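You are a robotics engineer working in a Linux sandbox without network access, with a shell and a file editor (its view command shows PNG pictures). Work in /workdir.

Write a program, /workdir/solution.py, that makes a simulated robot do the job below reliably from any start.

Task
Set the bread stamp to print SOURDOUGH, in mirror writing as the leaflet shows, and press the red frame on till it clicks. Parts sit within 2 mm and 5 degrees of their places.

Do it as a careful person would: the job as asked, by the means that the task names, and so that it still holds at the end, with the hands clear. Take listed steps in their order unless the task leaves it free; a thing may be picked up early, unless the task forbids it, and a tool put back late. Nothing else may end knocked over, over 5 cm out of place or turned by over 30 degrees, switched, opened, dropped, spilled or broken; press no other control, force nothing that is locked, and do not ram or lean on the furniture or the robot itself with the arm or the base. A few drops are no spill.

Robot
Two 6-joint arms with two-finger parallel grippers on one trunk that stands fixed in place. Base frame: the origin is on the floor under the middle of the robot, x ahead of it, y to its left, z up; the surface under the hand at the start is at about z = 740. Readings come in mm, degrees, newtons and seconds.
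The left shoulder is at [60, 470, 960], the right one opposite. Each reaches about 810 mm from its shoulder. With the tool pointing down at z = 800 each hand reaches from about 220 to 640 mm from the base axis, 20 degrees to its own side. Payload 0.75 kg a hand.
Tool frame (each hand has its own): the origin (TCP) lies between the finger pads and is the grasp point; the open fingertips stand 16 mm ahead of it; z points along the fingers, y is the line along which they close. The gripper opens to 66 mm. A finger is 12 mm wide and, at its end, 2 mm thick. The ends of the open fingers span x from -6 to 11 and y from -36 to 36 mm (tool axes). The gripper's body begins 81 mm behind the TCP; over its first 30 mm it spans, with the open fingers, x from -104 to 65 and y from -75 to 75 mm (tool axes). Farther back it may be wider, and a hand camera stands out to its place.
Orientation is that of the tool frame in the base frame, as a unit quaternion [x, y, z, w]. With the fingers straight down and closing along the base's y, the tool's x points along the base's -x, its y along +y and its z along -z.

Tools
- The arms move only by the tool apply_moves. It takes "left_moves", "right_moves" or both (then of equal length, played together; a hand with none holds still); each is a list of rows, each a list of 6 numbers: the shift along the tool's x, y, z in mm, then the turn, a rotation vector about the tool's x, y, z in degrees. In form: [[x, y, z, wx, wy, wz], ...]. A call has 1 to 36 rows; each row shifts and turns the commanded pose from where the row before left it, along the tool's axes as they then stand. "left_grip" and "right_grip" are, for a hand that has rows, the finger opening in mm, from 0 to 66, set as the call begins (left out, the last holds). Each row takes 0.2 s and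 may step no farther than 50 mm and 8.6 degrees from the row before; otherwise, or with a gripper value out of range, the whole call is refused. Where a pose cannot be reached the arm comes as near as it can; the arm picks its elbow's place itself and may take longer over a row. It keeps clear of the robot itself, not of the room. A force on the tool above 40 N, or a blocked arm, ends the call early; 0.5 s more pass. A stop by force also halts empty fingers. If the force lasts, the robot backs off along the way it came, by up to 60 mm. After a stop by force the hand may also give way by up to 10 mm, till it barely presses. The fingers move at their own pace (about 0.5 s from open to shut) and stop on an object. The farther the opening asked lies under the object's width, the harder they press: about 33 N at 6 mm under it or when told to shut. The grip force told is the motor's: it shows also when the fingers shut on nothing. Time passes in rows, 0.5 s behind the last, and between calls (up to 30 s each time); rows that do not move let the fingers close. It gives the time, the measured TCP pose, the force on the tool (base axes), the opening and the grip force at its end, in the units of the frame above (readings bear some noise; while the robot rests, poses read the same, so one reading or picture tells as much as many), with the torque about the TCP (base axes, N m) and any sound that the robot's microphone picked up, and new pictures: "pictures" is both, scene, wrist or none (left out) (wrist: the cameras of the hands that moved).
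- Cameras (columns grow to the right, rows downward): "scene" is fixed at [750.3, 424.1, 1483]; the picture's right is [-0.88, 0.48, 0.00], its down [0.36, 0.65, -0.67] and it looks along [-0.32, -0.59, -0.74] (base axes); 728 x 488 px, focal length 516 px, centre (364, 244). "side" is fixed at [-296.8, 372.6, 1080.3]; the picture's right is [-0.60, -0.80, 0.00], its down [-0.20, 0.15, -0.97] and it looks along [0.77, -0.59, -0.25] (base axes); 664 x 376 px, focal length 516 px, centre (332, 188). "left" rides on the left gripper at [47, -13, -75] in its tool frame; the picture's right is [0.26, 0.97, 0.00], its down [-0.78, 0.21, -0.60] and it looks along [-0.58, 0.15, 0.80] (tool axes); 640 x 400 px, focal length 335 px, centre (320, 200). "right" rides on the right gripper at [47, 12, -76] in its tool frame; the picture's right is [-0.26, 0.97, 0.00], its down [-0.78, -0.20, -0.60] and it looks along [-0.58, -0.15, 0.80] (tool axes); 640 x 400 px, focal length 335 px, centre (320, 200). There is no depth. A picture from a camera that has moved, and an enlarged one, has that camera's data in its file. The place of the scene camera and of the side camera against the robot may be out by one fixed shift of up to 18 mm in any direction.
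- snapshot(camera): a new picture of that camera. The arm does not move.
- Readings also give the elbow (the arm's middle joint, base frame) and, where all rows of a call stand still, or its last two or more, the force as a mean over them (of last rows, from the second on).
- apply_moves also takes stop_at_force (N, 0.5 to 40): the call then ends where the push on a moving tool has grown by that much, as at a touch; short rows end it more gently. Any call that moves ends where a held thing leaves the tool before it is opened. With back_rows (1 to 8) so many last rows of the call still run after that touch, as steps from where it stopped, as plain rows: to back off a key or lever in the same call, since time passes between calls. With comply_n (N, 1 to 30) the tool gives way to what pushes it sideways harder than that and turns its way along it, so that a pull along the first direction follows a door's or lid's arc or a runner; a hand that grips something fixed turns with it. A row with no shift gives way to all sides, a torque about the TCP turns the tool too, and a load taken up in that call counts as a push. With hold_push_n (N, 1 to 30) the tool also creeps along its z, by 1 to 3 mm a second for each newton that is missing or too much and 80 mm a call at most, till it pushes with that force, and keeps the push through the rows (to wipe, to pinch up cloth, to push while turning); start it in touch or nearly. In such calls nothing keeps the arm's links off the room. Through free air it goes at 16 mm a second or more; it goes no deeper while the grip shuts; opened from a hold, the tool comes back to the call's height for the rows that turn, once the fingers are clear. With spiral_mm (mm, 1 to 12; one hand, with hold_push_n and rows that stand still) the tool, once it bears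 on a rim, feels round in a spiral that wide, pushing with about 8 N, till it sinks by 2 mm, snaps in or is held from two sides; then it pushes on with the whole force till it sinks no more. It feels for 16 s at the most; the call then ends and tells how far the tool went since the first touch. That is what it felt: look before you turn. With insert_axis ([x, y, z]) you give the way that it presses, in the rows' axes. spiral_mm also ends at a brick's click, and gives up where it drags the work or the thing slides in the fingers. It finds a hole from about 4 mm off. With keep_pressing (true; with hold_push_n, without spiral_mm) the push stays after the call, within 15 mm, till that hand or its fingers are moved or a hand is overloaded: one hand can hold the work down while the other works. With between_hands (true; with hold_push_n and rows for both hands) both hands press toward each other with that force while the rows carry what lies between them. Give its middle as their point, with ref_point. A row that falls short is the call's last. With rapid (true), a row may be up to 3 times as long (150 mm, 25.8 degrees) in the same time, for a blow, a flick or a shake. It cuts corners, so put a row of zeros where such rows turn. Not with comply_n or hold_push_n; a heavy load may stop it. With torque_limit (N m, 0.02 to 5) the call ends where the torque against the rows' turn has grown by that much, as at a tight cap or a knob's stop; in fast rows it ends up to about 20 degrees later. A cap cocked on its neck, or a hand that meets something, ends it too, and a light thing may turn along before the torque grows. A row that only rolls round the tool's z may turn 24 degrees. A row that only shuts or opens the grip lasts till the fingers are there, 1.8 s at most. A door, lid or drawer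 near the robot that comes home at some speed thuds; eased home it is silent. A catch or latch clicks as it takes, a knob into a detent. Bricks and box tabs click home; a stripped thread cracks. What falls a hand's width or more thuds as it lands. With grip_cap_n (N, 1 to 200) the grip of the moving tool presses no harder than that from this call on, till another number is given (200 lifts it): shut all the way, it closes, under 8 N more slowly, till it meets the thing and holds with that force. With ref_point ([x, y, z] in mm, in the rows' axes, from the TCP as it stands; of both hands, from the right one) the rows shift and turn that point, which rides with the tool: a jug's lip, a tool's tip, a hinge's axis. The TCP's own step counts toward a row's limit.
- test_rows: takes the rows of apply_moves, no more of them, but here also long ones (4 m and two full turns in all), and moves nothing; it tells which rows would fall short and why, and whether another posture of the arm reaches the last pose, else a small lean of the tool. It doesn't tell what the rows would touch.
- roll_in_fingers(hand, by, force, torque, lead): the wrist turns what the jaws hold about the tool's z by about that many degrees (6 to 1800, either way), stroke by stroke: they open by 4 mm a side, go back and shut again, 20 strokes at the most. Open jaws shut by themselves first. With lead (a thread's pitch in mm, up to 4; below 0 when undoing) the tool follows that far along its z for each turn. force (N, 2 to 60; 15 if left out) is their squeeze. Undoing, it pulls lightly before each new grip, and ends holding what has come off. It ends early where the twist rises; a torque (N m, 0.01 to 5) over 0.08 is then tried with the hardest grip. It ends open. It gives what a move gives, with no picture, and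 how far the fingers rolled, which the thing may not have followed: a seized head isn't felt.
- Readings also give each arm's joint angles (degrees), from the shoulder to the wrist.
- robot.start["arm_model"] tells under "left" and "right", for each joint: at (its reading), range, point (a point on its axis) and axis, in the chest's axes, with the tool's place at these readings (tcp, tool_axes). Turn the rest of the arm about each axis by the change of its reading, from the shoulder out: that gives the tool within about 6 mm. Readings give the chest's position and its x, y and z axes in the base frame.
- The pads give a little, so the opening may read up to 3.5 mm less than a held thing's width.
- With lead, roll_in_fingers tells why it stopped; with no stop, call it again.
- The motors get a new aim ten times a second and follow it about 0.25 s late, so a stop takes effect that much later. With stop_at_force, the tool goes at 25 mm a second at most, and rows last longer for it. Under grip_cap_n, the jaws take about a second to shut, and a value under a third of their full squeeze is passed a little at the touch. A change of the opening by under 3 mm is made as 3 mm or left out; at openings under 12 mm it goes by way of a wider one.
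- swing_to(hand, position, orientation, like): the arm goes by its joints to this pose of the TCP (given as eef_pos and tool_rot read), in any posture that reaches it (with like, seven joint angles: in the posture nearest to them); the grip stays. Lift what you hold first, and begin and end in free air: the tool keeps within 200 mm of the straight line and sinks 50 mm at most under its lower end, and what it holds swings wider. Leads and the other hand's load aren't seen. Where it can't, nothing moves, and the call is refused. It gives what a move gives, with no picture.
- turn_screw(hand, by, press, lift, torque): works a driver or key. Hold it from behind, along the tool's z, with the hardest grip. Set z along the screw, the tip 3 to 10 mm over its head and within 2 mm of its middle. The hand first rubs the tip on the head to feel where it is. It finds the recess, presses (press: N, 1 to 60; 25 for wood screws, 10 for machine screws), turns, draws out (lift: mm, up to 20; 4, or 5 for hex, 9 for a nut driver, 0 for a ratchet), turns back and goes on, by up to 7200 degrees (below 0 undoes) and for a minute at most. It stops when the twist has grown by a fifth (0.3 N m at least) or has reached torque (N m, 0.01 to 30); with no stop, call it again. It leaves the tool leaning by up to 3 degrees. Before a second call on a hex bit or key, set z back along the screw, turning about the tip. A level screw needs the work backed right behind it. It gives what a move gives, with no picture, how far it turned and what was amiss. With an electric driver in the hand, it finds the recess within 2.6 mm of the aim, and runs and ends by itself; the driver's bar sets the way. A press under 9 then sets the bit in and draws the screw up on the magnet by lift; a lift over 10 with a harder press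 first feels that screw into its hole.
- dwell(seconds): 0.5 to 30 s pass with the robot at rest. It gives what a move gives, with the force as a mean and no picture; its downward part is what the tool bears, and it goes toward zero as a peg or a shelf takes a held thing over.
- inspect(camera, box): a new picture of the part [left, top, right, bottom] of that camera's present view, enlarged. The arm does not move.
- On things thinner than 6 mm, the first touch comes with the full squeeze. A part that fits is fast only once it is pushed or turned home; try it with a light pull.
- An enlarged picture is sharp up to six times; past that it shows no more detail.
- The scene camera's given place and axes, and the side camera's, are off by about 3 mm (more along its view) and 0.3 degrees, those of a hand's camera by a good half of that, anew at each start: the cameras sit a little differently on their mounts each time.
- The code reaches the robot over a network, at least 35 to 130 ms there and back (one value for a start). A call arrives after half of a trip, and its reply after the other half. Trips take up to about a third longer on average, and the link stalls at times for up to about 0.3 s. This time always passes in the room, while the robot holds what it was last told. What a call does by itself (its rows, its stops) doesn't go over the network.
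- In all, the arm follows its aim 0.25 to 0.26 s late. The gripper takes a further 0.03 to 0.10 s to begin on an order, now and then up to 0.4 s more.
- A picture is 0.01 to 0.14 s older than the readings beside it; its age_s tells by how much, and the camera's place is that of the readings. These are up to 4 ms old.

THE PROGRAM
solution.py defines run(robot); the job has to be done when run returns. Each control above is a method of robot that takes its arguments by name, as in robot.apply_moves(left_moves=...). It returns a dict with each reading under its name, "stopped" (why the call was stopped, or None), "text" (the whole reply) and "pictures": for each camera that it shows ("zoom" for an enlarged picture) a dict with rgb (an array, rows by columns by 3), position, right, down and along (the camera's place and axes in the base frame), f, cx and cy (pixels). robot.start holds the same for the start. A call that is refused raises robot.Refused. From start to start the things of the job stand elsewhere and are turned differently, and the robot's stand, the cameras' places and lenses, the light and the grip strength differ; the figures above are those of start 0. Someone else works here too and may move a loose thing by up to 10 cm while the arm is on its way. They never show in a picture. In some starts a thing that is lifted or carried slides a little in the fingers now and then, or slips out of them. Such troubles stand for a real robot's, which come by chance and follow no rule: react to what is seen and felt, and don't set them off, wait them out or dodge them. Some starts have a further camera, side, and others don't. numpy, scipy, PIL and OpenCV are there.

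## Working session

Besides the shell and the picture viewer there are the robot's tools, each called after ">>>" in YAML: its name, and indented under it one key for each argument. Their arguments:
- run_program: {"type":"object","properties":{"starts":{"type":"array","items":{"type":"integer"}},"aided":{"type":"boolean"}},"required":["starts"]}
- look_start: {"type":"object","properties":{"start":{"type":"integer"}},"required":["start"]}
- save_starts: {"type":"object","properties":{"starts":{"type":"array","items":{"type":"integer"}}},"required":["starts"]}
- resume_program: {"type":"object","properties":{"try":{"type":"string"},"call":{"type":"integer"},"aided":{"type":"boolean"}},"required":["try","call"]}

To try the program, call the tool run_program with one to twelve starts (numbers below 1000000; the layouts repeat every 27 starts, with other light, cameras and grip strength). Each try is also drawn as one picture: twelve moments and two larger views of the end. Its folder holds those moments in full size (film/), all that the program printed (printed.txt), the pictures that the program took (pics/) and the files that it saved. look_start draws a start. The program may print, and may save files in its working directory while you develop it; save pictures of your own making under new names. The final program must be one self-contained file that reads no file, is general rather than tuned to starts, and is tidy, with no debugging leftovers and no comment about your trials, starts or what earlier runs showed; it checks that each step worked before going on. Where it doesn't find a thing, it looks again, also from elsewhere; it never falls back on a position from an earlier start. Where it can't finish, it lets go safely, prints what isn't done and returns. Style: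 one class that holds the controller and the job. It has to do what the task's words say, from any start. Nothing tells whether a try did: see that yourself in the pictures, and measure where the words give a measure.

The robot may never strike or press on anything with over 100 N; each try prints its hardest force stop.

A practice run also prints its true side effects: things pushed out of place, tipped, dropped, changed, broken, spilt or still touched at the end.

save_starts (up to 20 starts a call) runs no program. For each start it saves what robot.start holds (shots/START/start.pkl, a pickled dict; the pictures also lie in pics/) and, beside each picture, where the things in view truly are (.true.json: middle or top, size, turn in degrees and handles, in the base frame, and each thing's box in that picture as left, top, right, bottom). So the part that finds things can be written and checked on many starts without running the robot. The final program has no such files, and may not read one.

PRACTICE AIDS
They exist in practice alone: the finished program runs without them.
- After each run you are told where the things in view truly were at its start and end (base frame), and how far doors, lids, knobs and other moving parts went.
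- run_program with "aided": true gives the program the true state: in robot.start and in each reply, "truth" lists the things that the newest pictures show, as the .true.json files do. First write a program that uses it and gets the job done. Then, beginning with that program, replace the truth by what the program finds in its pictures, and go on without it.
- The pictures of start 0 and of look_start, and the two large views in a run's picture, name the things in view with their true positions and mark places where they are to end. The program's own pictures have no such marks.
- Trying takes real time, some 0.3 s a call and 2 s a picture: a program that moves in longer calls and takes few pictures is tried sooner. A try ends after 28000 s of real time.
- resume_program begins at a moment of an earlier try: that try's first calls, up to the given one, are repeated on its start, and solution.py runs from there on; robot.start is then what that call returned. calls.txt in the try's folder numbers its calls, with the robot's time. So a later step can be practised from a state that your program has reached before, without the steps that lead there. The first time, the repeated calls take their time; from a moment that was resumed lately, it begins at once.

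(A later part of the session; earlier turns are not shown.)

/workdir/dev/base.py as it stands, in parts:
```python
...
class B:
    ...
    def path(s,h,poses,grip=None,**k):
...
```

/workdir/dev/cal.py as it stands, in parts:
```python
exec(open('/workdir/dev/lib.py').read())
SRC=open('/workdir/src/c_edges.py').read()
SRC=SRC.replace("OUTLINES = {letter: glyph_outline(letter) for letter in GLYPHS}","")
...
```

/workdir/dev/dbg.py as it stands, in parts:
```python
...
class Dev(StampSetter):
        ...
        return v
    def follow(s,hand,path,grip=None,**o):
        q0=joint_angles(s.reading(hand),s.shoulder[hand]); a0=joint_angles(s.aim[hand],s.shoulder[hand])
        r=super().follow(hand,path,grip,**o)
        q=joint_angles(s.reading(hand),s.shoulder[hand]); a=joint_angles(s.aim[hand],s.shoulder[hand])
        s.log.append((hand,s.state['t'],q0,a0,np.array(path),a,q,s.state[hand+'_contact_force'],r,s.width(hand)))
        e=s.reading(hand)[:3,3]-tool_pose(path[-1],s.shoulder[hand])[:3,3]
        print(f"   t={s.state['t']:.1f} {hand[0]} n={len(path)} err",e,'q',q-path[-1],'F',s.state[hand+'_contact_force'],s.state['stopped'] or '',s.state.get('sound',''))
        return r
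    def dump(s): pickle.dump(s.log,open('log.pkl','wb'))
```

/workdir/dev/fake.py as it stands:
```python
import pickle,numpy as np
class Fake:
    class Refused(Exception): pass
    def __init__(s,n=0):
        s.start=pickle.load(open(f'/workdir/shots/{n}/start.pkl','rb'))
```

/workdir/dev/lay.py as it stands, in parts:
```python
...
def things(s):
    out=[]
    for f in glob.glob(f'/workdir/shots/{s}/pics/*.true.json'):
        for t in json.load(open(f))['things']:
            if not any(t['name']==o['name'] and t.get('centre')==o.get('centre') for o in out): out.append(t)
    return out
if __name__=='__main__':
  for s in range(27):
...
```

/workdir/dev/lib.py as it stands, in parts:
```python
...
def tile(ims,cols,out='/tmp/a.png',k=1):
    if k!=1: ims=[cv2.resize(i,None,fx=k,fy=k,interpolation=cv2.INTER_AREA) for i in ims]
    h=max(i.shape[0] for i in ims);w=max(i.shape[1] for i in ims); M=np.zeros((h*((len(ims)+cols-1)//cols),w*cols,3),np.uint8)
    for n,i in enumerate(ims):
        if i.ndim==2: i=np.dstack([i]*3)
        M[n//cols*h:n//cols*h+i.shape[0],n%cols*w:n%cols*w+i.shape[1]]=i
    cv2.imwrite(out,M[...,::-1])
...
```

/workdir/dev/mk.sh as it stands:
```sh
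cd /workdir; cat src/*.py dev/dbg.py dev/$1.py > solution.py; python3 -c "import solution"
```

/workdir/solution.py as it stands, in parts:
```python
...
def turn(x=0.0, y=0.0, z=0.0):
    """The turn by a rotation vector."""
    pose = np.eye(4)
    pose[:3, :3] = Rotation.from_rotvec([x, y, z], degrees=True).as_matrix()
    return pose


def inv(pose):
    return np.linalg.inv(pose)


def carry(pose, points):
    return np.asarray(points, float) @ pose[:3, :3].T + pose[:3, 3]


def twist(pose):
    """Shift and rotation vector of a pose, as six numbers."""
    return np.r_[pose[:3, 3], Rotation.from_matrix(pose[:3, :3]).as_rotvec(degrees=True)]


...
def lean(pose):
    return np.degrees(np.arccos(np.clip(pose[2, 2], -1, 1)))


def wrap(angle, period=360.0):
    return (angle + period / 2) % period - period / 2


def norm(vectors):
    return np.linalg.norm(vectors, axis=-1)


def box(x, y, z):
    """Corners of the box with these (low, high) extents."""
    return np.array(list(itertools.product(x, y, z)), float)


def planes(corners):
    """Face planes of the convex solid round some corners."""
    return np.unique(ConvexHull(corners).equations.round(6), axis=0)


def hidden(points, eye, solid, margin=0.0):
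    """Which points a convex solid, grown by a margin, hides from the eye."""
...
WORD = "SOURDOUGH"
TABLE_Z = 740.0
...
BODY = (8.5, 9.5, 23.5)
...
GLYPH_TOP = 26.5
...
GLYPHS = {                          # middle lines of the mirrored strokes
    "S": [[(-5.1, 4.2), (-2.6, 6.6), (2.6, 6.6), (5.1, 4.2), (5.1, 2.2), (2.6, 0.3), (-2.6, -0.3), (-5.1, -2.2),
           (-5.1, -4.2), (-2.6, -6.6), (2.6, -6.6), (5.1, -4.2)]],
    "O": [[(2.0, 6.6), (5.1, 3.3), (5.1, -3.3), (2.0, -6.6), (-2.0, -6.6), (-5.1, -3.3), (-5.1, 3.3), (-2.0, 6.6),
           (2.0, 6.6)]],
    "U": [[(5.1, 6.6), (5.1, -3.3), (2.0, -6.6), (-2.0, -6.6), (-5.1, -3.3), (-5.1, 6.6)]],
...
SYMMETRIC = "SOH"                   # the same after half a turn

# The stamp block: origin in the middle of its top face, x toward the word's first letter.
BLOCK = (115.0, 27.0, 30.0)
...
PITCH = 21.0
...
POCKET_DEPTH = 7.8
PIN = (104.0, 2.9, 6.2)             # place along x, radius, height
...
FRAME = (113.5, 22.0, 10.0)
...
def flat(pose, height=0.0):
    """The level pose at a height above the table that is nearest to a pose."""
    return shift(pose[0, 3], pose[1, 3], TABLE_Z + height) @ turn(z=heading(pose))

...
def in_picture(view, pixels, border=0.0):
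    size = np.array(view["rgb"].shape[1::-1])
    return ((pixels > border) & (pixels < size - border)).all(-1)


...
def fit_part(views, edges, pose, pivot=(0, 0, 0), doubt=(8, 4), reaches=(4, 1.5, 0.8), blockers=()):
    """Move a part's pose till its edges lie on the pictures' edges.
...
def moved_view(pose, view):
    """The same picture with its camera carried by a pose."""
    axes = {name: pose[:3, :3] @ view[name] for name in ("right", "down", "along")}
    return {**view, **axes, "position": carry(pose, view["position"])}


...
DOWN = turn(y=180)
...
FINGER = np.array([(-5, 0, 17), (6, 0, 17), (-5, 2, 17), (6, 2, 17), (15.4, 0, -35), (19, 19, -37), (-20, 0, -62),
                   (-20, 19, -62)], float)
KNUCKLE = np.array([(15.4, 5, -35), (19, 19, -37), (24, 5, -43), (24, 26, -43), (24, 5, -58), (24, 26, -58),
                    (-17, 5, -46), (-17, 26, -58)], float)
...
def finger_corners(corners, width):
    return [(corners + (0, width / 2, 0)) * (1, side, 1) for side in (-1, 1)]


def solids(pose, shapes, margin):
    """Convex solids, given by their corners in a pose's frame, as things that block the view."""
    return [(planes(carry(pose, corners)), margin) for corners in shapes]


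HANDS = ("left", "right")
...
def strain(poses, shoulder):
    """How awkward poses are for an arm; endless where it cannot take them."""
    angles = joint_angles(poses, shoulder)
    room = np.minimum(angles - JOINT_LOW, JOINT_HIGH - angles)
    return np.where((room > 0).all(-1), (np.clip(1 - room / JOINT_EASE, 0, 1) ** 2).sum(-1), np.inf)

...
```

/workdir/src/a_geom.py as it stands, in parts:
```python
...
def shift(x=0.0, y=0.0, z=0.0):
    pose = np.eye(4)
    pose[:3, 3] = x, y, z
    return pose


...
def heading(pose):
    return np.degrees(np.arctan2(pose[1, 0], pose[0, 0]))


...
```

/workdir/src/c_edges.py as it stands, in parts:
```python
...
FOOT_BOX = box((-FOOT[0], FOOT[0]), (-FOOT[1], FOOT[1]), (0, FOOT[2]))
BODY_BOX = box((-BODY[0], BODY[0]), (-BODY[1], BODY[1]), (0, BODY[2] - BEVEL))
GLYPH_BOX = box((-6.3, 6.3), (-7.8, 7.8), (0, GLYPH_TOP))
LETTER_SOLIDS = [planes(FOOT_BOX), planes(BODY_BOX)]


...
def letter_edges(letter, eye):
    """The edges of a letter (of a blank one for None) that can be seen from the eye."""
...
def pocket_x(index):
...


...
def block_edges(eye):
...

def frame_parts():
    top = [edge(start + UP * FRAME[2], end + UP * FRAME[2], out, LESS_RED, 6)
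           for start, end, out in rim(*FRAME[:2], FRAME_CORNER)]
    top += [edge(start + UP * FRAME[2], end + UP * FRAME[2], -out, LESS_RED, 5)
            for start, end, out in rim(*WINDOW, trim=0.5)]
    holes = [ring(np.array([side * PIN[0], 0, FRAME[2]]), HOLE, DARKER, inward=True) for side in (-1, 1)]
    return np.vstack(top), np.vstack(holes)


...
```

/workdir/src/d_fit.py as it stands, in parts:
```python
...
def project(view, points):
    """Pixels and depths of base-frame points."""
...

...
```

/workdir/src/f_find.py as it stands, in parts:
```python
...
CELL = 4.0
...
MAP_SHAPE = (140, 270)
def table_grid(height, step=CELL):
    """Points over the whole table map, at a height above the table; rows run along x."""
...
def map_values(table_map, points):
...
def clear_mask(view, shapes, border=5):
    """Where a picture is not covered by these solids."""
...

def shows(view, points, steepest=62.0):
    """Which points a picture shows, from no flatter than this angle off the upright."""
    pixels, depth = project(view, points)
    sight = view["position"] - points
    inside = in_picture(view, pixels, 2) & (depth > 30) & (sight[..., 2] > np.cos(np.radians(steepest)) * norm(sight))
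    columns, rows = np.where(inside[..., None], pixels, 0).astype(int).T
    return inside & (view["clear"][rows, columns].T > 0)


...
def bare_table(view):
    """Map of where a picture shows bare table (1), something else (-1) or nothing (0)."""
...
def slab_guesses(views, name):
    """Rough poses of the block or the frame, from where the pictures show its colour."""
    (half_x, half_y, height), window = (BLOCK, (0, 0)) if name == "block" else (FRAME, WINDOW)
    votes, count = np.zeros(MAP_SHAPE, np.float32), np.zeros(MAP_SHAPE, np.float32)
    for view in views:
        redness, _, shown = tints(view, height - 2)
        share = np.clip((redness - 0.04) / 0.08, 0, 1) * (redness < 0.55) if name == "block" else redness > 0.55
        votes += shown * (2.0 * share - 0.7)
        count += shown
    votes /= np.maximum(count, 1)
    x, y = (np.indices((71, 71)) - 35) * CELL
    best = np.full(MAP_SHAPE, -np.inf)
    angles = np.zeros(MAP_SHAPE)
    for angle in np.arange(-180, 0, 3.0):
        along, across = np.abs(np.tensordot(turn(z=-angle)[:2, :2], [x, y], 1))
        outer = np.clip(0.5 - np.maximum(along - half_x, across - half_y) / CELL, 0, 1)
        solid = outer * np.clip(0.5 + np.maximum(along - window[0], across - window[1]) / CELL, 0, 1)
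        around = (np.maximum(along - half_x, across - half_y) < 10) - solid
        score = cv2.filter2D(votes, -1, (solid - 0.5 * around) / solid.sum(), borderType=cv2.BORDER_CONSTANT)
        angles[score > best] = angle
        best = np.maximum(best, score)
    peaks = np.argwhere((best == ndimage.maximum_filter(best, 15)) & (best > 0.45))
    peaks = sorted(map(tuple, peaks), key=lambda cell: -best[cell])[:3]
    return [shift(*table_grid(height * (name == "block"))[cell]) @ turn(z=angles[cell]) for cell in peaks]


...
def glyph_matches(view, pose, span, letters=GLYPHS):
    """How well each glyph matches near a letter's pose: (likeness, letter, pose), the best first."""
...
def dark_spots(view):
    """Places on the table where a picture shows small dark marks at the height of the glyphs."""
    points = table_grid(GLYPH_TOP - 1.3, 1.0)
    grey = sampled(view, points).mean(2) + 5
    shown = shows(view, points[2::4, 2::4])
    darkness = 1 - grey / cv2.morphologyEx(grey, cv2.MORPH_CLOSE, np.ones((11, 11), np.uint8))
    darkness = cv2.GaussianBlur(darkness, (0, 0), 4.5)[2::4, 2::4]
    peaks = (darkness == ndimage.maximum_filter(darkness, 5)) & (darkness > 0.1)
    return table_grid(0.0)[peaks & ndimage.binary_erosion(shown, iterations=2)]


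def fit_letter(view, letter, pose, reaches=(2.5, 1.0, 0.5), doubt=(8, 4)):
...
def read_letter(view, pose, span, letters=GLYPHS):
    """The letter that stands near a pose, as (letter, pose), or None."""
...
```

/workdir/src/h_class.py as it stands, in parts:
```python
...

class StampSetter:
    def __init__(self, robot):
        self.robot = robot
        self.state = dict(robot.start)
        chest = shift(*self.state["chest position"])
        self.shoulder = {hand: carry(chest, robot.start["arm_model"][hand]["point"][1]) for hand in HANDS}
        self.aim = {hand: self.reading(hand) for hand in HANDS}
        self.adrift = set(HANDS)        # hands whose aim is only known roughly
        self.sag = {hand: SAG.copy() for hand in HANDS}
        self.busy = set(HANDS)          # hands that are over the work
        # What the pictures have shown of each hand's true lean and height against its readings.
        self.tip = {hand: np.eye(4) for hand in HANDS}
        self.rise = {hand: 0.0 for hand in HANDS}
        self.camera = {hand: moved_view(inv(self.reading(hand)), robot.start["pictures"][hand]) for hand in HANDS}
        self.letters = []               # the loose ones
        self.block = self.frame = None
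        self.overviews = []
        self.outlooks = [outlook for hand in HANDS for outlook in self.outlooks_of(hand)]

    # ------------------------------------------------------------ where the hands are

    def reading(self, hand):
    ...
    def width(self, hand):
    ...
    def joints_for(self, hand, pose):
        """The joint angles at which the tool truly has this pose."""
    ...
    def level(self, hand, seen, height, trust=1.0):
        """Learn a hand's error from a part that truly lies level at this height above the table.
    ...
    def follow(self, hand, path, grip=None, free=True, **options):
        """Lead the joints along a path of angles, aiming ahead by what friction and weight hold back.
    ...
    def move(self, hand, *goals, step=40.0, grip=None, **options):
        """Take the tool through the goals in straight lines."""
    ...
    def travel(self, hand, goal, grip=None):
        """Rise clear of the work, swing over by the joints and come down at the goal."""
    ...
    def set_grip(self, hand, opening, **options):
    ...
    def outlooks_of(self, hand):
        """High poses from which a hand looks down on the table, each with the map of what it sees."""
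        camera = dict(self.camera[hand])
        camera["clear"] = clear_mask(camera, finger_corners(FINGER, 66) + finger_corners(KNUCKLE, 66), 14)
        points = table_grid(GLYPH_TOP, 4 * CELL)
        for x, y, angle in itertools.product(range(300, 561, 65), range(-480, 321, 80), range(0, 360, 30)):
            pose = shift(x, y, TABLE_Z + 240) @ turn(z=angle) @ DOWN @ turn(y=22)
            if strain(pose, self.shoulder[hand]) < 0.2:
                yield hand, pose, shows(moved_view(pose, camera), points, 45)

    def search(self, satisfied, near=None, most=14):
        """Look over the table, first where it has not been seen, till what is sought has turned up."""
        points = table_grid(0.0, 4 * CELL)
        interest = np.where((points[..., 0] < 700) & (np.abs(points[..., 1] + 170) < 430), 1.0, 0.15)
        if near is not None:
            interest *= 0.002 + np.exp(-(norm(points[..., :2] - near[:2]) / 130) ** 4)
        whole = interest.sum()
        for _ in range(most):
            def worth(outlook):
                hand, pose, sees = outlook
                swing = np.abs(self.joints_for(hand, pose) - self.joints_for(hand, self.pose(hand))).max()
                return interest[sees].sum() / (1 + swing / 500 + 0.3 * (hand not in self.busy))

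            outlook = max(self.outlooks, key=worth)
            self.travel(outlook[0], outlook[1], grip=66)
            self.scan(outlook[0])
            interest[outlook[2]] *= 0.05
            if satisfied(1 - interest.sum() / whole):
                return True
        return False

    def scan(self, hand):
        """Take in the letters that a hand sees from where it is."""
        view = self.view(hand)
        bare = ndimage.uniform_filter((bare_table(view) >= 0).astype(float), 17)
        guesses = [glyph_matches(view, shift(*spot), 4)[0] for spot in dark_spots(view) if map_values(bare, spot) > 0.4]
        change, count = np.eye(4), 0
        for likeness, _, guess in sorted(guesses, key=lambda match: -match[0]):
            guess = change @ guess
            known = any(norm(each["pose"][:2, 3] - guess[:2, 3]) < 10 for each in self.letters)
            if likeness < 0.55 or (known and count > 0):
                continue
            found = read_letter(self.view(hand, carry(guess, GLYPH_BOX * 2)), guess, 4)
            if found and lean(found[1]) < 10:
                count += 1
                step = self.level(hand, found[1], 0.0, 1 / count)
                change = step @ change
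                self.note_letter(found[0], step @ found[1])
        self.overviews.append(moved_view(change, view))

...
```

```bash
cd /workdir; cat > dev/t4.py <<'E'
exec(open('/workdir/dev/lib.py').read())
ims=[];maps=[]
for r in sys.argv[1:]:
    V,L=pickle.load(open(f'runs/{r}/ov.pkl','rb'))
    for v in V:
        im=v['rgb'].copy(); im[v['clear']==0]//=2
        for sp in dark_spots(v):
            m=glyph_matches(v,shift(*sp),4)[0]; p=project(v,sp+[0,0,25])[0].astype(int)
            if m[0]>.4: cv2.putText(im,f'{m[1]}{m[0]*100:.0f}',(int(p[0])+8,int(p[1])),0,.45,(0,0,255) if m[0]>.55 else (0,160,0),1)
        ims.append(im)
    B=np.array([bare_table(v) for v in V]); m=np.where((B>0).any(0),200,np.where((B<0).any(0),60,0)).astype(np.uint8)
    m=cv2.resize(np.dstack([m]*3)[::-1,::-1],None,fx=2,fy=2,interpolation=0)
    for n in ('block','frame'):
        t=time.time(); G=slab_guesses(V,n); print(r,n,[(g[:2,3],round(heading(g))) for g in G],time.time()-t)
    maps.append(m)
tile(ims,3,k=.8); tile(maps,2,'/tmp/b.png')
E
python3 dev/t4.py 012_start8 012_start22
```

```text
012_start8 block [(array([434.,  86.]), -102)] 0.9661738872528076
012_start8 frame [(array([ 554., -210.]), -96)] 0.973407506942749
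012_start22 block [(array([ 494., -118.]), -69)] 0.9700725078582764
012_start22 frame [(array([ 606., -266.]), -93)] 0.938288688659668
```

View /tmp/a.png

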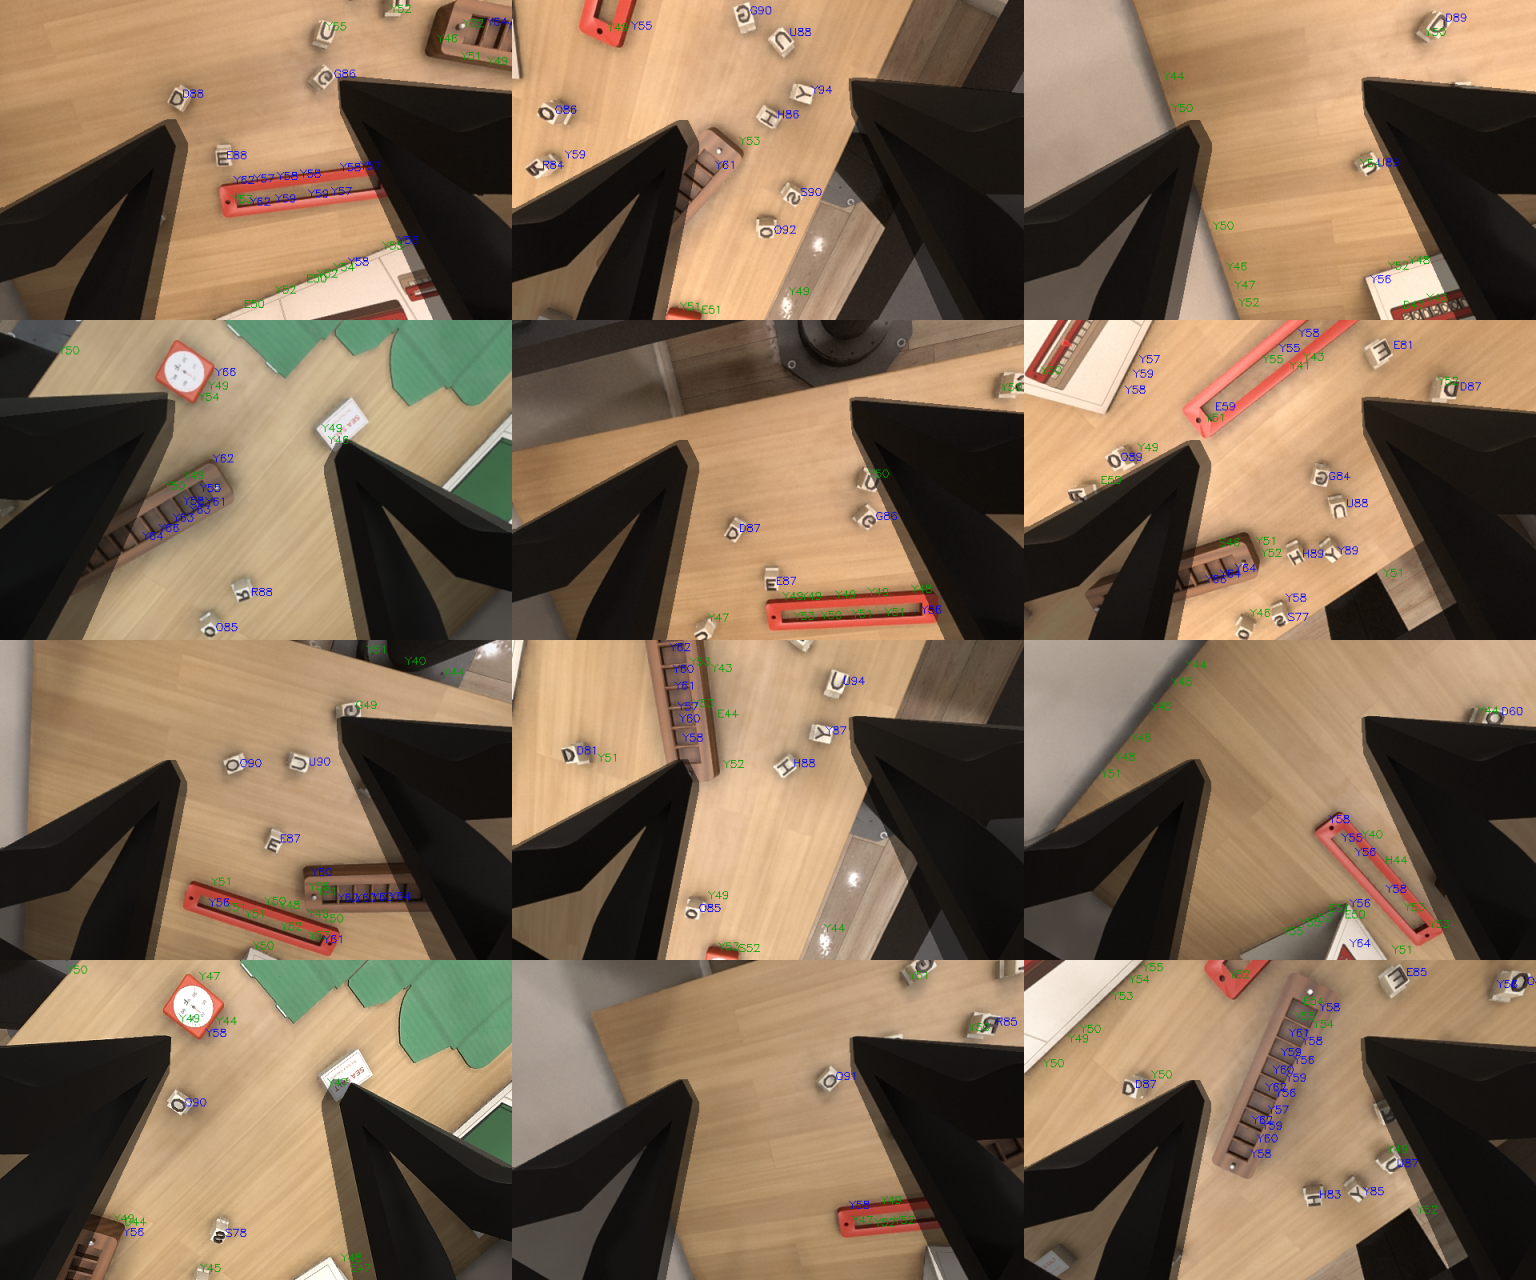

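View /tmp/b.png

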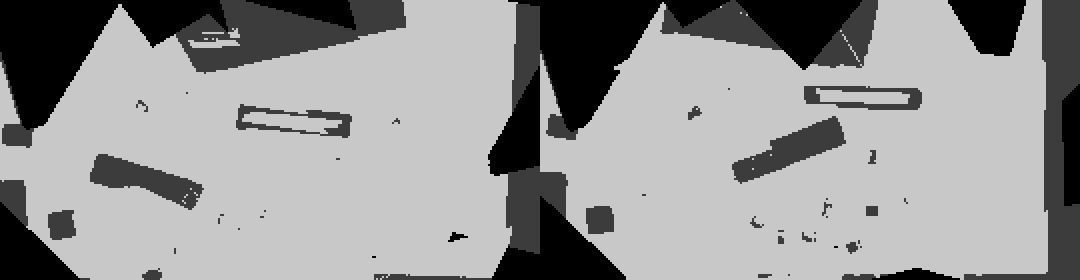

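```bash
cd /workdir; cat > src/g_plan.py <<'E'

# ---------------------------------------------------------------- grasps and room for the hand

PAD = 11.0                          # the middle of the pads' hold, along the tool's z
HOVER = 55.0


def grasp_pose(lowest, spin, tilt, along=0.0):
    """A tool pose in a part's frame, with the fingertips' lowest corner at a given height."""
    height = lowest + 6 * np.cos(np.radians(tilt)) + 5.5 * abs(np.sin(np.radians(tilt)))
    return shift(along, 0, height) @ turn(z=spin) @ DOWN @ turn(y=tilt) @ shift(z=-PAD)


def grasp_set(lowest, spins, tilts, places=(0.0,), worst=30.0):
    """Grasps with how unwelcome each is: leaning, askew or off the middle."""
    choices = list(itertools.product(spins, tilts, places))
    costs = [0.5 * (tilt / worst) ** 2 + (wrap(spin, 90) / 25) ** 2 + (place / 90) ** 2 for spin, tilt, place in choices]
    return np.array([grasp_pose(lowest, *choice) for choice in choices]), np.array(costs)


ASKEW = [quarter + off for quarter in range(0, 360, 90) for off in (-24, -12, 0, 12, 24)]
# For each kind of part: the grasps that it can be fitted with, and those that will do to move it.
GRASPS = {
    "letter": (grasp_set(11.5, (0, 180), range(-30, 31, 5)), grasp_set(11.5, ASKEW, range(-49, 50, 7))),
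    "frame": (grasp_set(2.5, (0, 180), range(-30, 31, 5), range(-30, 31, 15)),
              grasp_set(2.5, (0, 180), range(-42, 43, 7), range(-90, 91, 18))),
}
BOXES = {
    "letter": [FOOT_BOX, box((-BODY[0], BODY[0]), (-BODY[1], BODY[1]), (0, GLYPH_TOP))],
    "block": [box((-BLOCK[0], BLOCK[0]), (-BLOCK[1], BLOCK[1]), (-BLOCK[2], 0)),
              box((-PIN[0] - 3, PIN[0] + 3), (-3, 3), (0, PIN[2]))],
    "frame": [box((-FRAME[0], FRAME[0]), (-FRAME[1], FRAME[1]), (0, FRAME[2]))],
}


def kind_of(part):
    return "letter" if part["name"] in GLYPHS else part["name"]


def shell(corners, step):
    """Points along all the lines between some corners."""
    lines = [np.linspace(a, b, int(norm(b - a) / step) + 2) for a, b in itertools.combinations(corners, 2)]
    return np.unique((np.vstack(lines) * 2 / step).round(), axis=0) * step / 2


GRIPPER_BODY = np.vstack([shell(box((-104, 65), (-75, 75), (-81, -81)), 16), shell(box((-104, 65), (-75, 75), (-170, -170)), 40),
                          shell(box((30, 65), (-32, 32), (-68, -68)), 16)])
FINGER_SHELL = np.vstack([shell(FINGER, 4), KNUCKLE])


def distance_to(points, parts):
    """How far each point is from the nearest of some parts."""
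    nearest = np.full(points.shape[:-1], 200.0)
    for part in parts:
        local = carry(inv(part["pose"]), points)
        for corners in BOXES[kind_of(part)]:
            beyond = np.maximum(corners.min(0) - local, local - corners.max(0))
            nearest = np.minimum(nearest, norm(np.maximum(beyond, 0)) + np.minimum(beyond.max(-1), 0))
    return nearest


def opening_for(part, grasp):
    """How wide to open for a grasp."""
    return min(66.0, np.ptp(BOXES[kind_of(part)][-1] @ grasp[:3, 1]) + 13)


def keep_out_heights(views, parts):
    """Heights over the table map that the hand must stay above, for all but the job's own parts.
    Whatever is not bare table is taken to rise steeply from its edge, as the leaflet does."""
    seen = np.array([bare_table(view) for view in views])
    points = table_grid(5.0)
    bare = (seen > 0).any(0)
    unknown = ~bare & (distance_to(points, parts) > 24) & (points[..., 0] > 262)
    unknown &= (seen < 0).any(0) | (points[..., 0] > 640)
    unknown = ndimage.binary_opening(unknown, np.ones((4, 4)))
    heights = np.where(ndimage.binary_dilation(unknown), 22 + 2.2 * CELL * ndimage.distance_transform_edt(unknown), 0)
    wall = ((seen < 0).any(0) & ~bare).sum(0) > 2 * bare.sum(0) + 5
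    heights[:, :max(np.flatnonzero(wall[:40]), default=15) + 1] = 1000
    return TABLE_Z + heights
E
python3 - <<'E'
p='/workdir/src/c_edges.py'; s=open(p).read()
s=s.replace('''def frame_parts():''','''def pocket_pose(index):
    return shift(pocket_x(index), 0, -POCKET_DEPTH)


def stamp_edges(eye, letters):
    """The edges of the block with these letters in its first pockets."""
    rows = block_edges(eye)
    filled = (rows[:, 2] < -0.1) & (rows[:, 2] > -BLOCK[2] + 1) & (rows[:, 0] > pocket_x(len(letters) - 0.5))
    rows = [rows[~filled]]
    for index, letter in enumerate(letters):
        own = letter_edges(letter, eye - pocket_pose(index)[:3, 3])
        own[:, :3] += pocket_pose(index)[:3, 3]
        rows.append(own[own[:, 2] > 1])
    rows = np.vstack(rows)
    for index in range(len(letters)):
        local = rows[:, :3] - pocket_pose(index)[:3, 3]
        own = (np.abs(local[:, :2]) < np.add(BODY[:2], 0.1)).all(1)
        rows = rows[own | ~hidden(local, eye - pocket_pose(index)[:3, 3], LETTER_HULL, 0.2)]
    return rows


def frame_parts():''')
s=s.replace("LETTER_SOLIDS = [planes(FOOT_BOX), planes(BODY_BOX)]","LETTER_SOLIDS = [planes(FOOT_BOX), planes(BODY_BOX)]\nLETTER_HULL = planes(np.vstack([BODY_BOX, GLYPH_BOX]))")
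open(p,'w').write(s)

p='/workdir/src/f_find.py'; s=open(p).read()
s=s.replace("def shows(view, points, steepest=62.0):","def shows(view, points, steepest=62.0, border=2):").replace("in_picture(view, pixels, 2) & (depth > 30) & (sight[..., 2] > np.cos(np.radians(steepest)) * norm(sight))","in_picture(view, pixels, border) & (sight[..., 2] > np.cos(np.radians(steepest)) * norm(sight))")
s=s.replace("    return table_grid(0.0)[peaks & ndimage.binary_erosion(shown, iterations=2)]","    return table_grid(0.0)[peaks & ndimage.binary_erosion(shown)]")
s=s.replace("np.arange(-180, 0, 3.0)","np.arange(-180, 0, 4.0)").replace("(solid - 0.5 * around) / solid.sum(), borderType","np.float32((solid - 0.5 * around) / solid.sum()),\n                             borderType")
open(p,'w').write(s)

p='/workdir/src/h_class.py'; s=open(p).read()
s=s.replace("class StampSetter:",'''class Mishap(Exception):
    """A step did not work; the job goes on from what can be seen afterwards."""


class StampSetter:''')
s=s.replace("clear_mask(camera, finger_corners(FINGER, 66) + finger_corners(KNUCKLE, 66), 14)","clear_mask(camera, finger_corners(FINGER, 66) + finger_corners(KNUCKLE, 66), 20)")
s=s.replace("shows(moved_view(pose, camera), points, 45)","shows(moved_view(pose, camera), points, 45, 25)")
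s=s.replace("interest = np.where((points[..., 0] < 700) & (np.abs(points[..., 1] + 170) < 430), 1.0, 0.15)","interest = np.where((points[..., 0] < 670) & (np.abs(points[..., 1] + 160) < 390), 1.0, 0.2)")
s=s.replace("likeness < 0.55 or","likeness < 0.68 or")
s=s.replace('''        change, count = np.eye(4), 0
''','''        change, fresh = np.eye(4), []
''')
a=s.index("            known = any(norm(each"); 
s=s[:a]+'''            if likeness < 0.68:
                break
            found = read_letter(self.view(hand, carry(guess, GLYPH_BOX * 2)), guess, 4)
            if found and lean(found[1]) < 12:
                step = self.level(hand, found[1], 0.0, 1 / (len(fresh) + 1))
                change = step @ change
                fresh = [{"name": name, "pose": step @ pose}
                         for name, pose in [(each["name"], each["pose"]) for each in fresh] + [found]]
        for letter in fresh:
            self.letters = [other for other in self.letters if not same_letter(letter, other)]
        self.letters += [{"name": letter["name"], "pose": flat(letter["pose"])} for letter in fresh]
        self.overviews.append(moved_view(change, view))

    def find_slab(self, name, views):
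        """The block or the frame in some pictures, or None."""
        edges = (lambda eye: stamp_edges(eye, self.seated)) if name == "block" else frame_edges
        corners = BOXES[name][0] * (1, 1, 0)
        for guess in slab_guesses(views, name):
            view = max(views, key=lambda each: shows(each, carry(guess, shell(corners, 10))).sum())
            guess = min(slab_guesses([view], name), key=lambda pose: norm(pose[:3, 3] - guess[:3, 3]), default=guess)
            pose, score, _ = fit_part([view], edges, guess, doubt=(10, 3), reaches=(9, 3, 1.5))
            if score > 0.45:
                return {"name": name, "pose": flat(pose, BLOCK[2] * (name == "block"))}
        return None

    def survey(self):
        def satisfied(covered):
            names = "".join(letter["name"] for letter in self.letters)
            if covered < 0.85 or any(names.count(name) < WORD.count(name) for name in WORD):
                return False
            self.block = self.block or self.find_slab("block", self.overviews)
            self.frame = self.frame or self.find_slab("frame", self.overviews)
            return self.block and self.frame

        self.search(satisfied)
        self.keep_out = keep_out_heights(self.overviews, self.parts())

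    # ------------------------------------------------------------ planning

    def parts(self, *but):
        """All known parts that are not in a hand, without the given ones."""
        seated = [{"name": name, "pose": self.block["pose"] @ pocket_pose(index)} for index, name in enumerate(self.seated)]
        return [part for part in self.letters + seated + [self.block, self.frame]
                if part and not any(part is other for other in but)]

    def crowding(self, tool, opening, parts, fingertips=True):
        """How tight a place is for the hand; endless where it would touch something."""
        fingers = np.vstack(finger_corners(FINGER_SHELL[fingertips | (FINGER_SHELL[:, 2] < -15)], opening))
        fingers, body = carry(tool, fingers), carry(tool, GRIPPER_BODY)
        floors = [map_values(self.keep_out, points) for points in (fingers, body)]
        floors[1] = np.where(body[:, 0] < PLATFORM_X, PLATFORM_Z, floors[1])
        room = min(distance_to(fingers, parts).min(), np.where(floors[0] > TABLE_Z, fingers[:, 2] - floors[0], 99).min(),
                   0.4 * distance_to(body, parts).min(), 0.4 * (body[:, 2] - floors[1]).min())
        return 2 * max(0.0, 1 - room / 10) ** 2 if room > 1.5 else np.inf

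    def reach_costs(self, hand, poses, grasps):
        """The strain of taking parts at these poses with these grasps, from above."""
        tools = np.asarray(poses)[:, None] @ grasps
        return np.maximum(strain(tools, self.shoulder[hand]), strain(shift(z=HOVER) @ tools, self.shoulder[hand]))

    def plan(self, part, grasps, places, place_costs, fitting):
        """The best hand, grasp and place to take a part to, as (cost, hand, grasp, place)."""
        grasps, grasp_costs = grasps
        others = self.parts(part)
        best = np.inf, None, None, None
        for hand in HANDS:
            taking = self.reach_costs(hand, [part["pose"]], grasps)[0] + grasp_costs
            usable = np.flatnonzero(taking < best[0])
            if not len(usable):
                continue
            leaving = self.reach_costs(hand, places, grasps[usable]) + np.asarray(place_costs)[:, None]
            for k in np.argsort(taking[usable] + leaving.min(0)):
                grasp, cost = grasps[usable[k]], taking[usable[k]]
                if cost + leaving[:, k].min() >= best[0]:
                    break
                opening = opening_for(part, grasp)
                cost += self.crowding(part["pose"] @ grasp, opening, others)
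                for place in np.argsort(leaving[:, k])[:6]:
                    total = cost + leaving[place, k]
                    if total < best[0]:
                        total += self.crowding(places[place] @ grasp, opening, others, not fitting)
                    if total < best[0]:
                        best = total, hand, grasp, places[place]
        return best

    def free_places(self, part):
        """Poses on bare table with room all round a part."""
        spots = table_grid(0.0, 6 * CELL).reshape(-1, 3)
        spots = spots[(spots[:, 0] > 285) & (spots[:, 0] < 600) & (np.abs(spots[:, 1] + 130) < 400)]
        places = np.array([shift(*spot) @ turn(z=angle) for spot in spots for angle in range(0, 360, 30)])
        outline = shell(BOXES[kind_of(part)][0] * (1, 1, 0), 24 if kind_of(part) == "letter" else 40)
        points = outline @ np.swapaxes(places[:, :3, :3], 1, 2) + places[:, None, :3, 3]
        taken = CELL * ndimage.distance_transform_edt(self.keep_out == TABLE_Z)
        room = np.minimum(distance_to(points, self.parts(part)), map_values(taken, points)).min(1)
        room = np.minimum(room, points[..., 0].min(1) - 245)
        return places[room > 28], 0.5 * np.clip(1 - room[room > 28] / 60, 0, 1)

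    def plan_relay(self, part, goals):
        """A move to a free place from which a part can be fitted with ease."""
        (grasps, grasp_costs), any_grasps = GRASPS[kind_of(part)]
        places, costs = self.free_places(part)
        onward = np.min([self.reach_costs(hand, places, grasps) + self.reach_costs(hand, goals, grasps).min(0) + grasp_costs
                         for hand in HANDS], axis=(0, 2))
        costs = costs + onward + norm(places[:, :2, 3] - goals[0][:2, 3]) / 1500
        chosen = np.argsort(costs)[:400]
        return self.plan(part, any_grasps, places[chosen], costs[chosen], False)

    def bring(self, parts, goals, fit):
        """Fit one of these parts at one of the goals, or first move it to where that can be done."""
        plans = [(self.plan(part, GRASPS[kind_of(part)][0], goals, np.zeros(len(goals)), True), part, fit) for part in parts]
        if min(plan[0][0] for plan in plans) > RELAY_COST:
            for part in parts:
                cost, *move = self.plan_relay(part, goals)
                plans.append(((cost + RELAY_COST, *move), part, self.put_down))
        (cost, hand, grasp, place), part, finish = min(plans, key=lambda plan: plan[0][0])
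        if hand is None:
            raise Mishap(f"no way found to take the {kind_of(part)}")
        self.take(hand, part, grasp)
        finish(hand, place)

    # ------------------------------------------------------------ taking and leaving

    def sight(self, hand, part, span):
        """Look closely at a part on the table and bring its pose up to date."""
        guess = part["pose"]
        view = self.view(hand, carry(guess, box((-14 - span, 14 + span), (-14 - span, 14 + span), (0, GLYPH_TOP))))
        found = read_letter(view, guess, span, part["name"])
        if not found or lean(found[1]) > 12:
            self.letters = [other for other in self.letters if other is not part]
            self.last_seen = guess[:3, 3]
            raise Mishap(f"the {part['name']} is not where it was")
        pose = flat(self.level(hand, found[1], 0.0) @ found[1])
        if part["name"] in SYMMETRIC and abs(wrap(heading(pose) - heading(guess))) > 90:
            pose = pose @ turn(z=180)
        part["pose"] = pose
        if abs(wrap(heading(pose) - heading(guess))) > 15:
            raise Mishap(f"the {part['name']} has been turned")

    def take(self, hand, part, grasp):
        self.travel(hand, shift(z=HOVER) @ part["pose"] @ grasp, opening_for(part, grasp))
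        self.sight(hand, part, 24)
        self.move(hand, shift(z=22) @ part["pose"] @ grasp, step=15)
        self.sight(hand, part, 6)
        goal = part["pose"] @ grasp
        self.move(hand, shift(z=14) @ goal, goal, step=6)
        for _ in range(2):
            if (np.abs(goal[:3, :3].T @ (self.pose(hand) - goal)[:3, 3]) > (2.0, 2.0, 1.5)).any():
                self.move(hand, goal)
        self.set_grip(hand, 0)
        self.letters = [other for other in self.letters if other is not part]
        self.last_seen = part["pose"][:3, 3]
        self.load = {"name": part["name"], "hand": hand, "grip": inv(self.pose(hand)) @ part["pose"]}
        self.load["grip"][1, 3] = 0.0
        self.move(hand, shift(z=30) @ self.pose(hand), step=10)
        self.check_load()

    def load_pose(self):
        return self.pose(self.load["hand"]) @ self.load["grip"]

    def check_load(self):
        if self.width(self.load["hand"]) < 10:
            name, self.load = self.load["name"], None
            raise Mishap(f"the {name} is not in the fingers")

    def sight_load(self, view):
        """Bring up to date how the carried letter sits in the fingers."""
        guess, name = self.load_pose(), self.load["name"]
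        pose, score = fit_letter(view, name, guess)
        if score < 0.65:
            found = read_letter(view, guess, 9, name)
            if not found:
                raise Mishap(f"the {name} cannot be made out in the fingers")
            pose = found[1] @ turn(z=180 * (name in SYMMETRIC and found[1][:3, 0] @ guess[:3, 0] < 0))
        self.load["grip"] = inv(self.pose(self.load["hand"])) @ pose

    def let_go(self, hand, opening):
        """Take the push off, open, and draw the fingers up and away."""
        self.move(hand, self.pose(hand), free=False)
        self.set_grip(hand, opening)
        self.load = None
        self.move(hand, shift(z=HOVER) @ self.pose(hand), step=12)

    def put_down(self, hand, place):
        part = {"name": self.load["name"], "pose": place}
        self.travel(hand, shift(z=35) @ place @ inv(self.load["grip"]))
        self.check_load()
        self.sight_load(self.view(hand, carry(self.load_pose(), GLYPH_BOX * 2)))
        goal = place @ inv(self.load["grip"])
        self.move(hand, shift(z=10) @ goal, step=12)
        self.move(hand, shift(z=-6) @ goal, step=4, free=False)
        self.let_go(hand, self.width(hand) + 14)
        self.letters.append(part)

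    # ------------------------------------------------------------ the letters

    def sight_block(self, hand, view, index, rough):
        """Bring the block's pose up to date from a close picture round one pocket."""
        blockers = solids(self.load_pose(), BOXES[kind_of(self.load)], 1.5) if self.load else []

        def fit(pose, reaches, doubt):
            return fit_part([view], lambda eye: stamp_edges(eye, self.seated), pose, (pocket_x(index), 0, 0), doubt,
                            reaches, blockers)

        def evidence(result):
            return (result[2][:, 10] - 0.45).sum()

        result = fit(self.block["pose"], (11, 4, 1.5, 0.8), (12, 4)) if rough else fit(self.block["pose"], (2.5, 1, 0.6), (3, 1))
        if rough:
            shifted = [fit(result[0] @ shift(k * PITCH), (1.5, 0.8), (2, 1)) for k in (-2, -1, 1, 2)]
            self.debug("pitch", [round(evidence(r)) for r in shifted], round(evidence(result)), round(result[1], 2))
            result = max([result] + shifted, key=evidence)
        if result[1] < 0.5 or len(result[2]) < 30:
            raise Mishap("the block is not where it was")
        self.block["pose"] = flat(self.level(hand, result[0], BLOCK[2]) @ result[0], BLOCK[2])

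    def set_letter(self, hand, goal):
        """Lower the carried letter into the next pocket, looking and correcting on the way."""
        index = len(self.seated)
        seat = inv(self.block["pose"]) @ goal

        def tool_at(height):
            return self.block["pose"] @ shift(z=POCKET_DEPTH + height) @ seat @ inv(self.load["grip"])

        def look(rough=False):
            self.check_load()
            around = np.vstack([carry(self.load_pose(), GLYPH_BOX * 1.4),
                                carry(self.block["pose"] @ seat, box((-35, 35), (-30, 30), (8, 8)))])
            view = self.view(hand, None if rough else around)
            self.sight_load(view)
            self.sight_block(hand, view, index, rough)
            off = twist(inv(self.block["pose"] @ seat) @ self.load_pose())
            self.debug("off", off - (0, 0, POCKET_DEPTH, 0, 0, 0))
            return off

        self.travel(hand, tool_at(55))
        look(rough=True)
        self.move(hand, tool_at(28), step=12)
        look()
        self.move(hand, tool_at(6), step=6)
        for _ in range(14):
            off = look()
            height, miss = off[2] - POCKET_DEPTH, np.abs(off[:2]).max() + 0.2 * abs(off[5])
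            if off[2] < 1.2:
                break
            if height < -1.5 or (miss < 0.9 and 0.8 < height < 7):
                self.move(hand, tool_at(min(height, 2.5)), tool_at(-POCKET_DEPTH - 4), step=2.5, free=False)
            else:
                self.move(hand, tool_at(3), step=6, free=height > 0.8)
        else:
            raise Mishap(f"the {self.load['name']} would not go into its pocket")
        self.let_go(hand, 32)
        self.seated += WORD[index]

    def next_letter(self):
        name = WORD[len(self.seated)]

        def loose():
            return [letter for letter in self.letters if letter["name"] == name]

        if not loose() and not self.search(lambda covered: loose(), self.last_seen):
            raise Mishap(f"no {name} can be found")
        goal = self.block["pose"] @ pocket_pose(len(self.seated))
        self.bring(loose(), [goal, goal @ turn(z=180)][:1 + (name in SYMMETRIC)], self.set_letter)
'''
s=s.replace("        self.block = self.frame = None\n","        self.block = self.frame = None\n        self.seated = \"\"                # the letters in the block\n        self.load = None                # the part in a hand\n        self.last_seen = None           # where a part went missing\n        self.keep_out = None\n")
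open(p,'w').write(s)
p='/workdir/src/g_plan.py'; s=open(p).read()
s=s.replace("HOVER = 55.0","HOVER = 55.0\nRELAY_COST = 0.7\nPLATFORM_X, PLATFORM_Z = 190.0, 836.0       # the robot's own deck")
s+='''

def same_letter(one, other):
    """Whether two sightings from different places are of the same letter."""
    apart = norm(one["pose"][:2, 3] - other["pose"][:2, 3])
    turned = abs(wrap(heading(one["pose"]) - heading(other["pose"]), 180 if one["name"] in SYMMETRIC else 360))
    return apart < 8 or (one["name"] == other["name"] and apart < 45 and turned < 14)
'''
open(p,'w').write(s)
p='/workdir/dev/dbg.py'; s=open(p).read()
s=s.replace("    def dump(s)",'''    def debug(s,*a): print(f'      v{s.n}',*a)
    def take(s,hand,part,grasp):
        print('TAKE',hand,part['name'],part['pose'][:2,3].round(),round(heading(part['pose'])),'grasp',twist(grasp@DOWN).round(),'q',s.joints_for(hand,part['pose']@grasp).round(),'cpu',round(time.process_time(),1))
        super().take(hand,part,grasp); print('   width',s.width(hand))
    def sight_load(s,view):
        g=s.load['grip']; super().sight_load(view); d=twist(inv(g)@s.load['grip'])
        if np.abs(d).max()>.7: s.debug('load moved',d)
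    def dump(s)''')
s=s.replace("def follow(s,hand,path,grip=None,**o):","def follow(s,hand,path,grip=None,**o):\n        sag=s.sag[hand].copy()").replace("r,s.width(hand)))","r,s.width(hand),o.get('free',True),sag))")
open(p,'w').write(s)
E
cat > dev/e6.py <<'E'
def run(robot):
    s=Dev(robot); s.survey()
    print('t',s.state['t'],[(l['name'],l['pose'][:2,3].round(),round(heading(l['pose']))) for l in s.parts()])
    pickle.dump((s.overviews,s.letters,s.block,s.frame),open('ov.pkl','wb'))
    n=0
    while len(s.seated)<9 and n<3:
        try: s.next_letter()
        except Mishap as e:
            print('MISHAP',e); n+=1
            if s.load: break
    print('seated',s.seated,'t',s.state['t']); s.dump()
    for i in range(25): print()
E
sh dev/mk.sh e6; cat > dev/t5.py <<'E'
import sys,time; sys.path[:0]=['/workdir','/workdir/dev']
from fake import Fake
from lay import things
from solution import *
def world(n):
    s=StampSetter(Fake(n)); s.keep_out=np.full(MAP_SHAPE,TABLE_Z); s.keep_out[:,:15]=2000
    P=table_grid(0); s.keep_out+=np.clip((P[...,0]-670)*2.2,0,None)*(P[...,1]>-350)*(P[...,1]<100)
    for t in things(n):
        if 'yaw' not in t: continue
        pose=shift(*t['centre'][:2],740)@turn(z=t['yaw'])
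        if t['name'].startswith('letter'): s.letters.append(dict(name=t['name'][7].upper(),pose=pose))
        elif 'stamp block' in t['name']: s.block=dict(name='block',pose=flat(pose@turn(z=180*(t['yaw']>0)),30))
        elif 'frame' in t['name']: s.frame=dict(name='frame',pose=pose)
    return s
if __name__=='__main__':
  for n in range(27):
    s=world(n); out=[]; t0=time.time()
    def take(hand,part,grasp): s.cur=part; tl=np.degrees(np.arccos(-grasp[2,2])); out.append(f"{part['name']}{hand[0]}{tl:.0f}"+(f"@{grasp[0,3]:.0f}" if part['name']=='frame' else ''))
    def put(hand,place): s.cur['pose']=place; out[-1]+='>'
    def fit(hand,place): s.letters=[l for l in s.letters if l is not s.cur]; s.seated+=s.cur['name']
    s.take=take; s.put_down=put; s.set_letter=fit
    try:
        while len(s.seated)<9 and len(out)<20:
            if not any(l['name']==WORD[len(s.seated)] for l in s.letters): s.seated+=WORD[len(s.seated)]; out.append('?'); continue
            s.next_letter()
        done=[]
        while not done and len(out)<20: s.bring([s.frame],[s.block['pose'],s.block['pose']@turn(z=180)],lambda h,p:done.append(1))
    except Mishap as e: out.append('FAIL '+str(e))
    print(n,' '.join(out),round(time.time()-t0,1))
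E
python3 dev/t5.py
```

```text
Traceback (most recent call last):
  File "/workdir/dev/t5.py", line 25, in <module>
    s.next_letter()
    ~~~~~~~~~~~~~^^
  File "/workdir/solution.py", line 1242, in next_letter
    self.bring(loose(), [goal, goal @ turn(z=180)][:1 + (name in SYMMETRIC)], self.set_letter)
    ~~~~~~~~~~^^^^^^^^^^^^^^^^^^^^^^^^^^^^^^^^^^^^^^^^^^^^^^^^^^^^^^^^^^^^^^^^^^^^^^^^^^^^^^^^
  File "/workdir/solution.py", line 1089, in bring
    plans = [(self.plan(part, GRASPS[kind_of(part)][0], goals, np.zeros(len(goals)), True), part, fit) for part in parts]
              ~~~~~~~~~^^^^^^^^^^^^^^^^^^^^^^^^^^^^^^^^^^^^^^^^^^^^^^^^^^^^^^^^^^^^^^^^^^^
  File "/workdir/solution.py", line 1046, in plan
    taking = self.reach_costs(hand, [part["pose"]], grasps)[0] + grasp_costs
             ~~~~~~~~~~~~~~~~^^^^^^^^^^^^^^^^^^^^^^^^^^^^^^
  File "/workdir/solution.py", line 1038, in reach_costs
    return np.maximum(strain(tools, self.shoulder[hand]), strain(shift(z=HOVER) @ tools, self.shoulder[hand]))
                      ~~~~~~^^^^^^^^^^^^^^^^^^^^^^^^^^^^
  File "/workdir/solution.py", line 526, in strain
    angles = joint_angles(poses, shoulder)
  File "/workdir/solution.py", line 496, in joint_angles
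    forearm = Rotation.from_euler("ZY", np.stack([yaw, lift + bend], -1)).as_matrix()
              ~~~~~~~~~~~~~~~~~~~^^^^^^^^^^^^^^^^^^^^^^^^^^^^^^^^^^^^^^^^
  File "scipy/spatial/transform/_rotation.pyx", line 1428, in scipy.spatial.transform._rotation.Rotation.from_euler
  File "scipy/spatial/transform/_rotation.pyx", line 541, in scipy.spatial.transform._rotation._format_angles
ValueError: Expected `angles` to be at most 2-dimensional with width equal to number of axes specified, got (1, 26, 2) for shape
```

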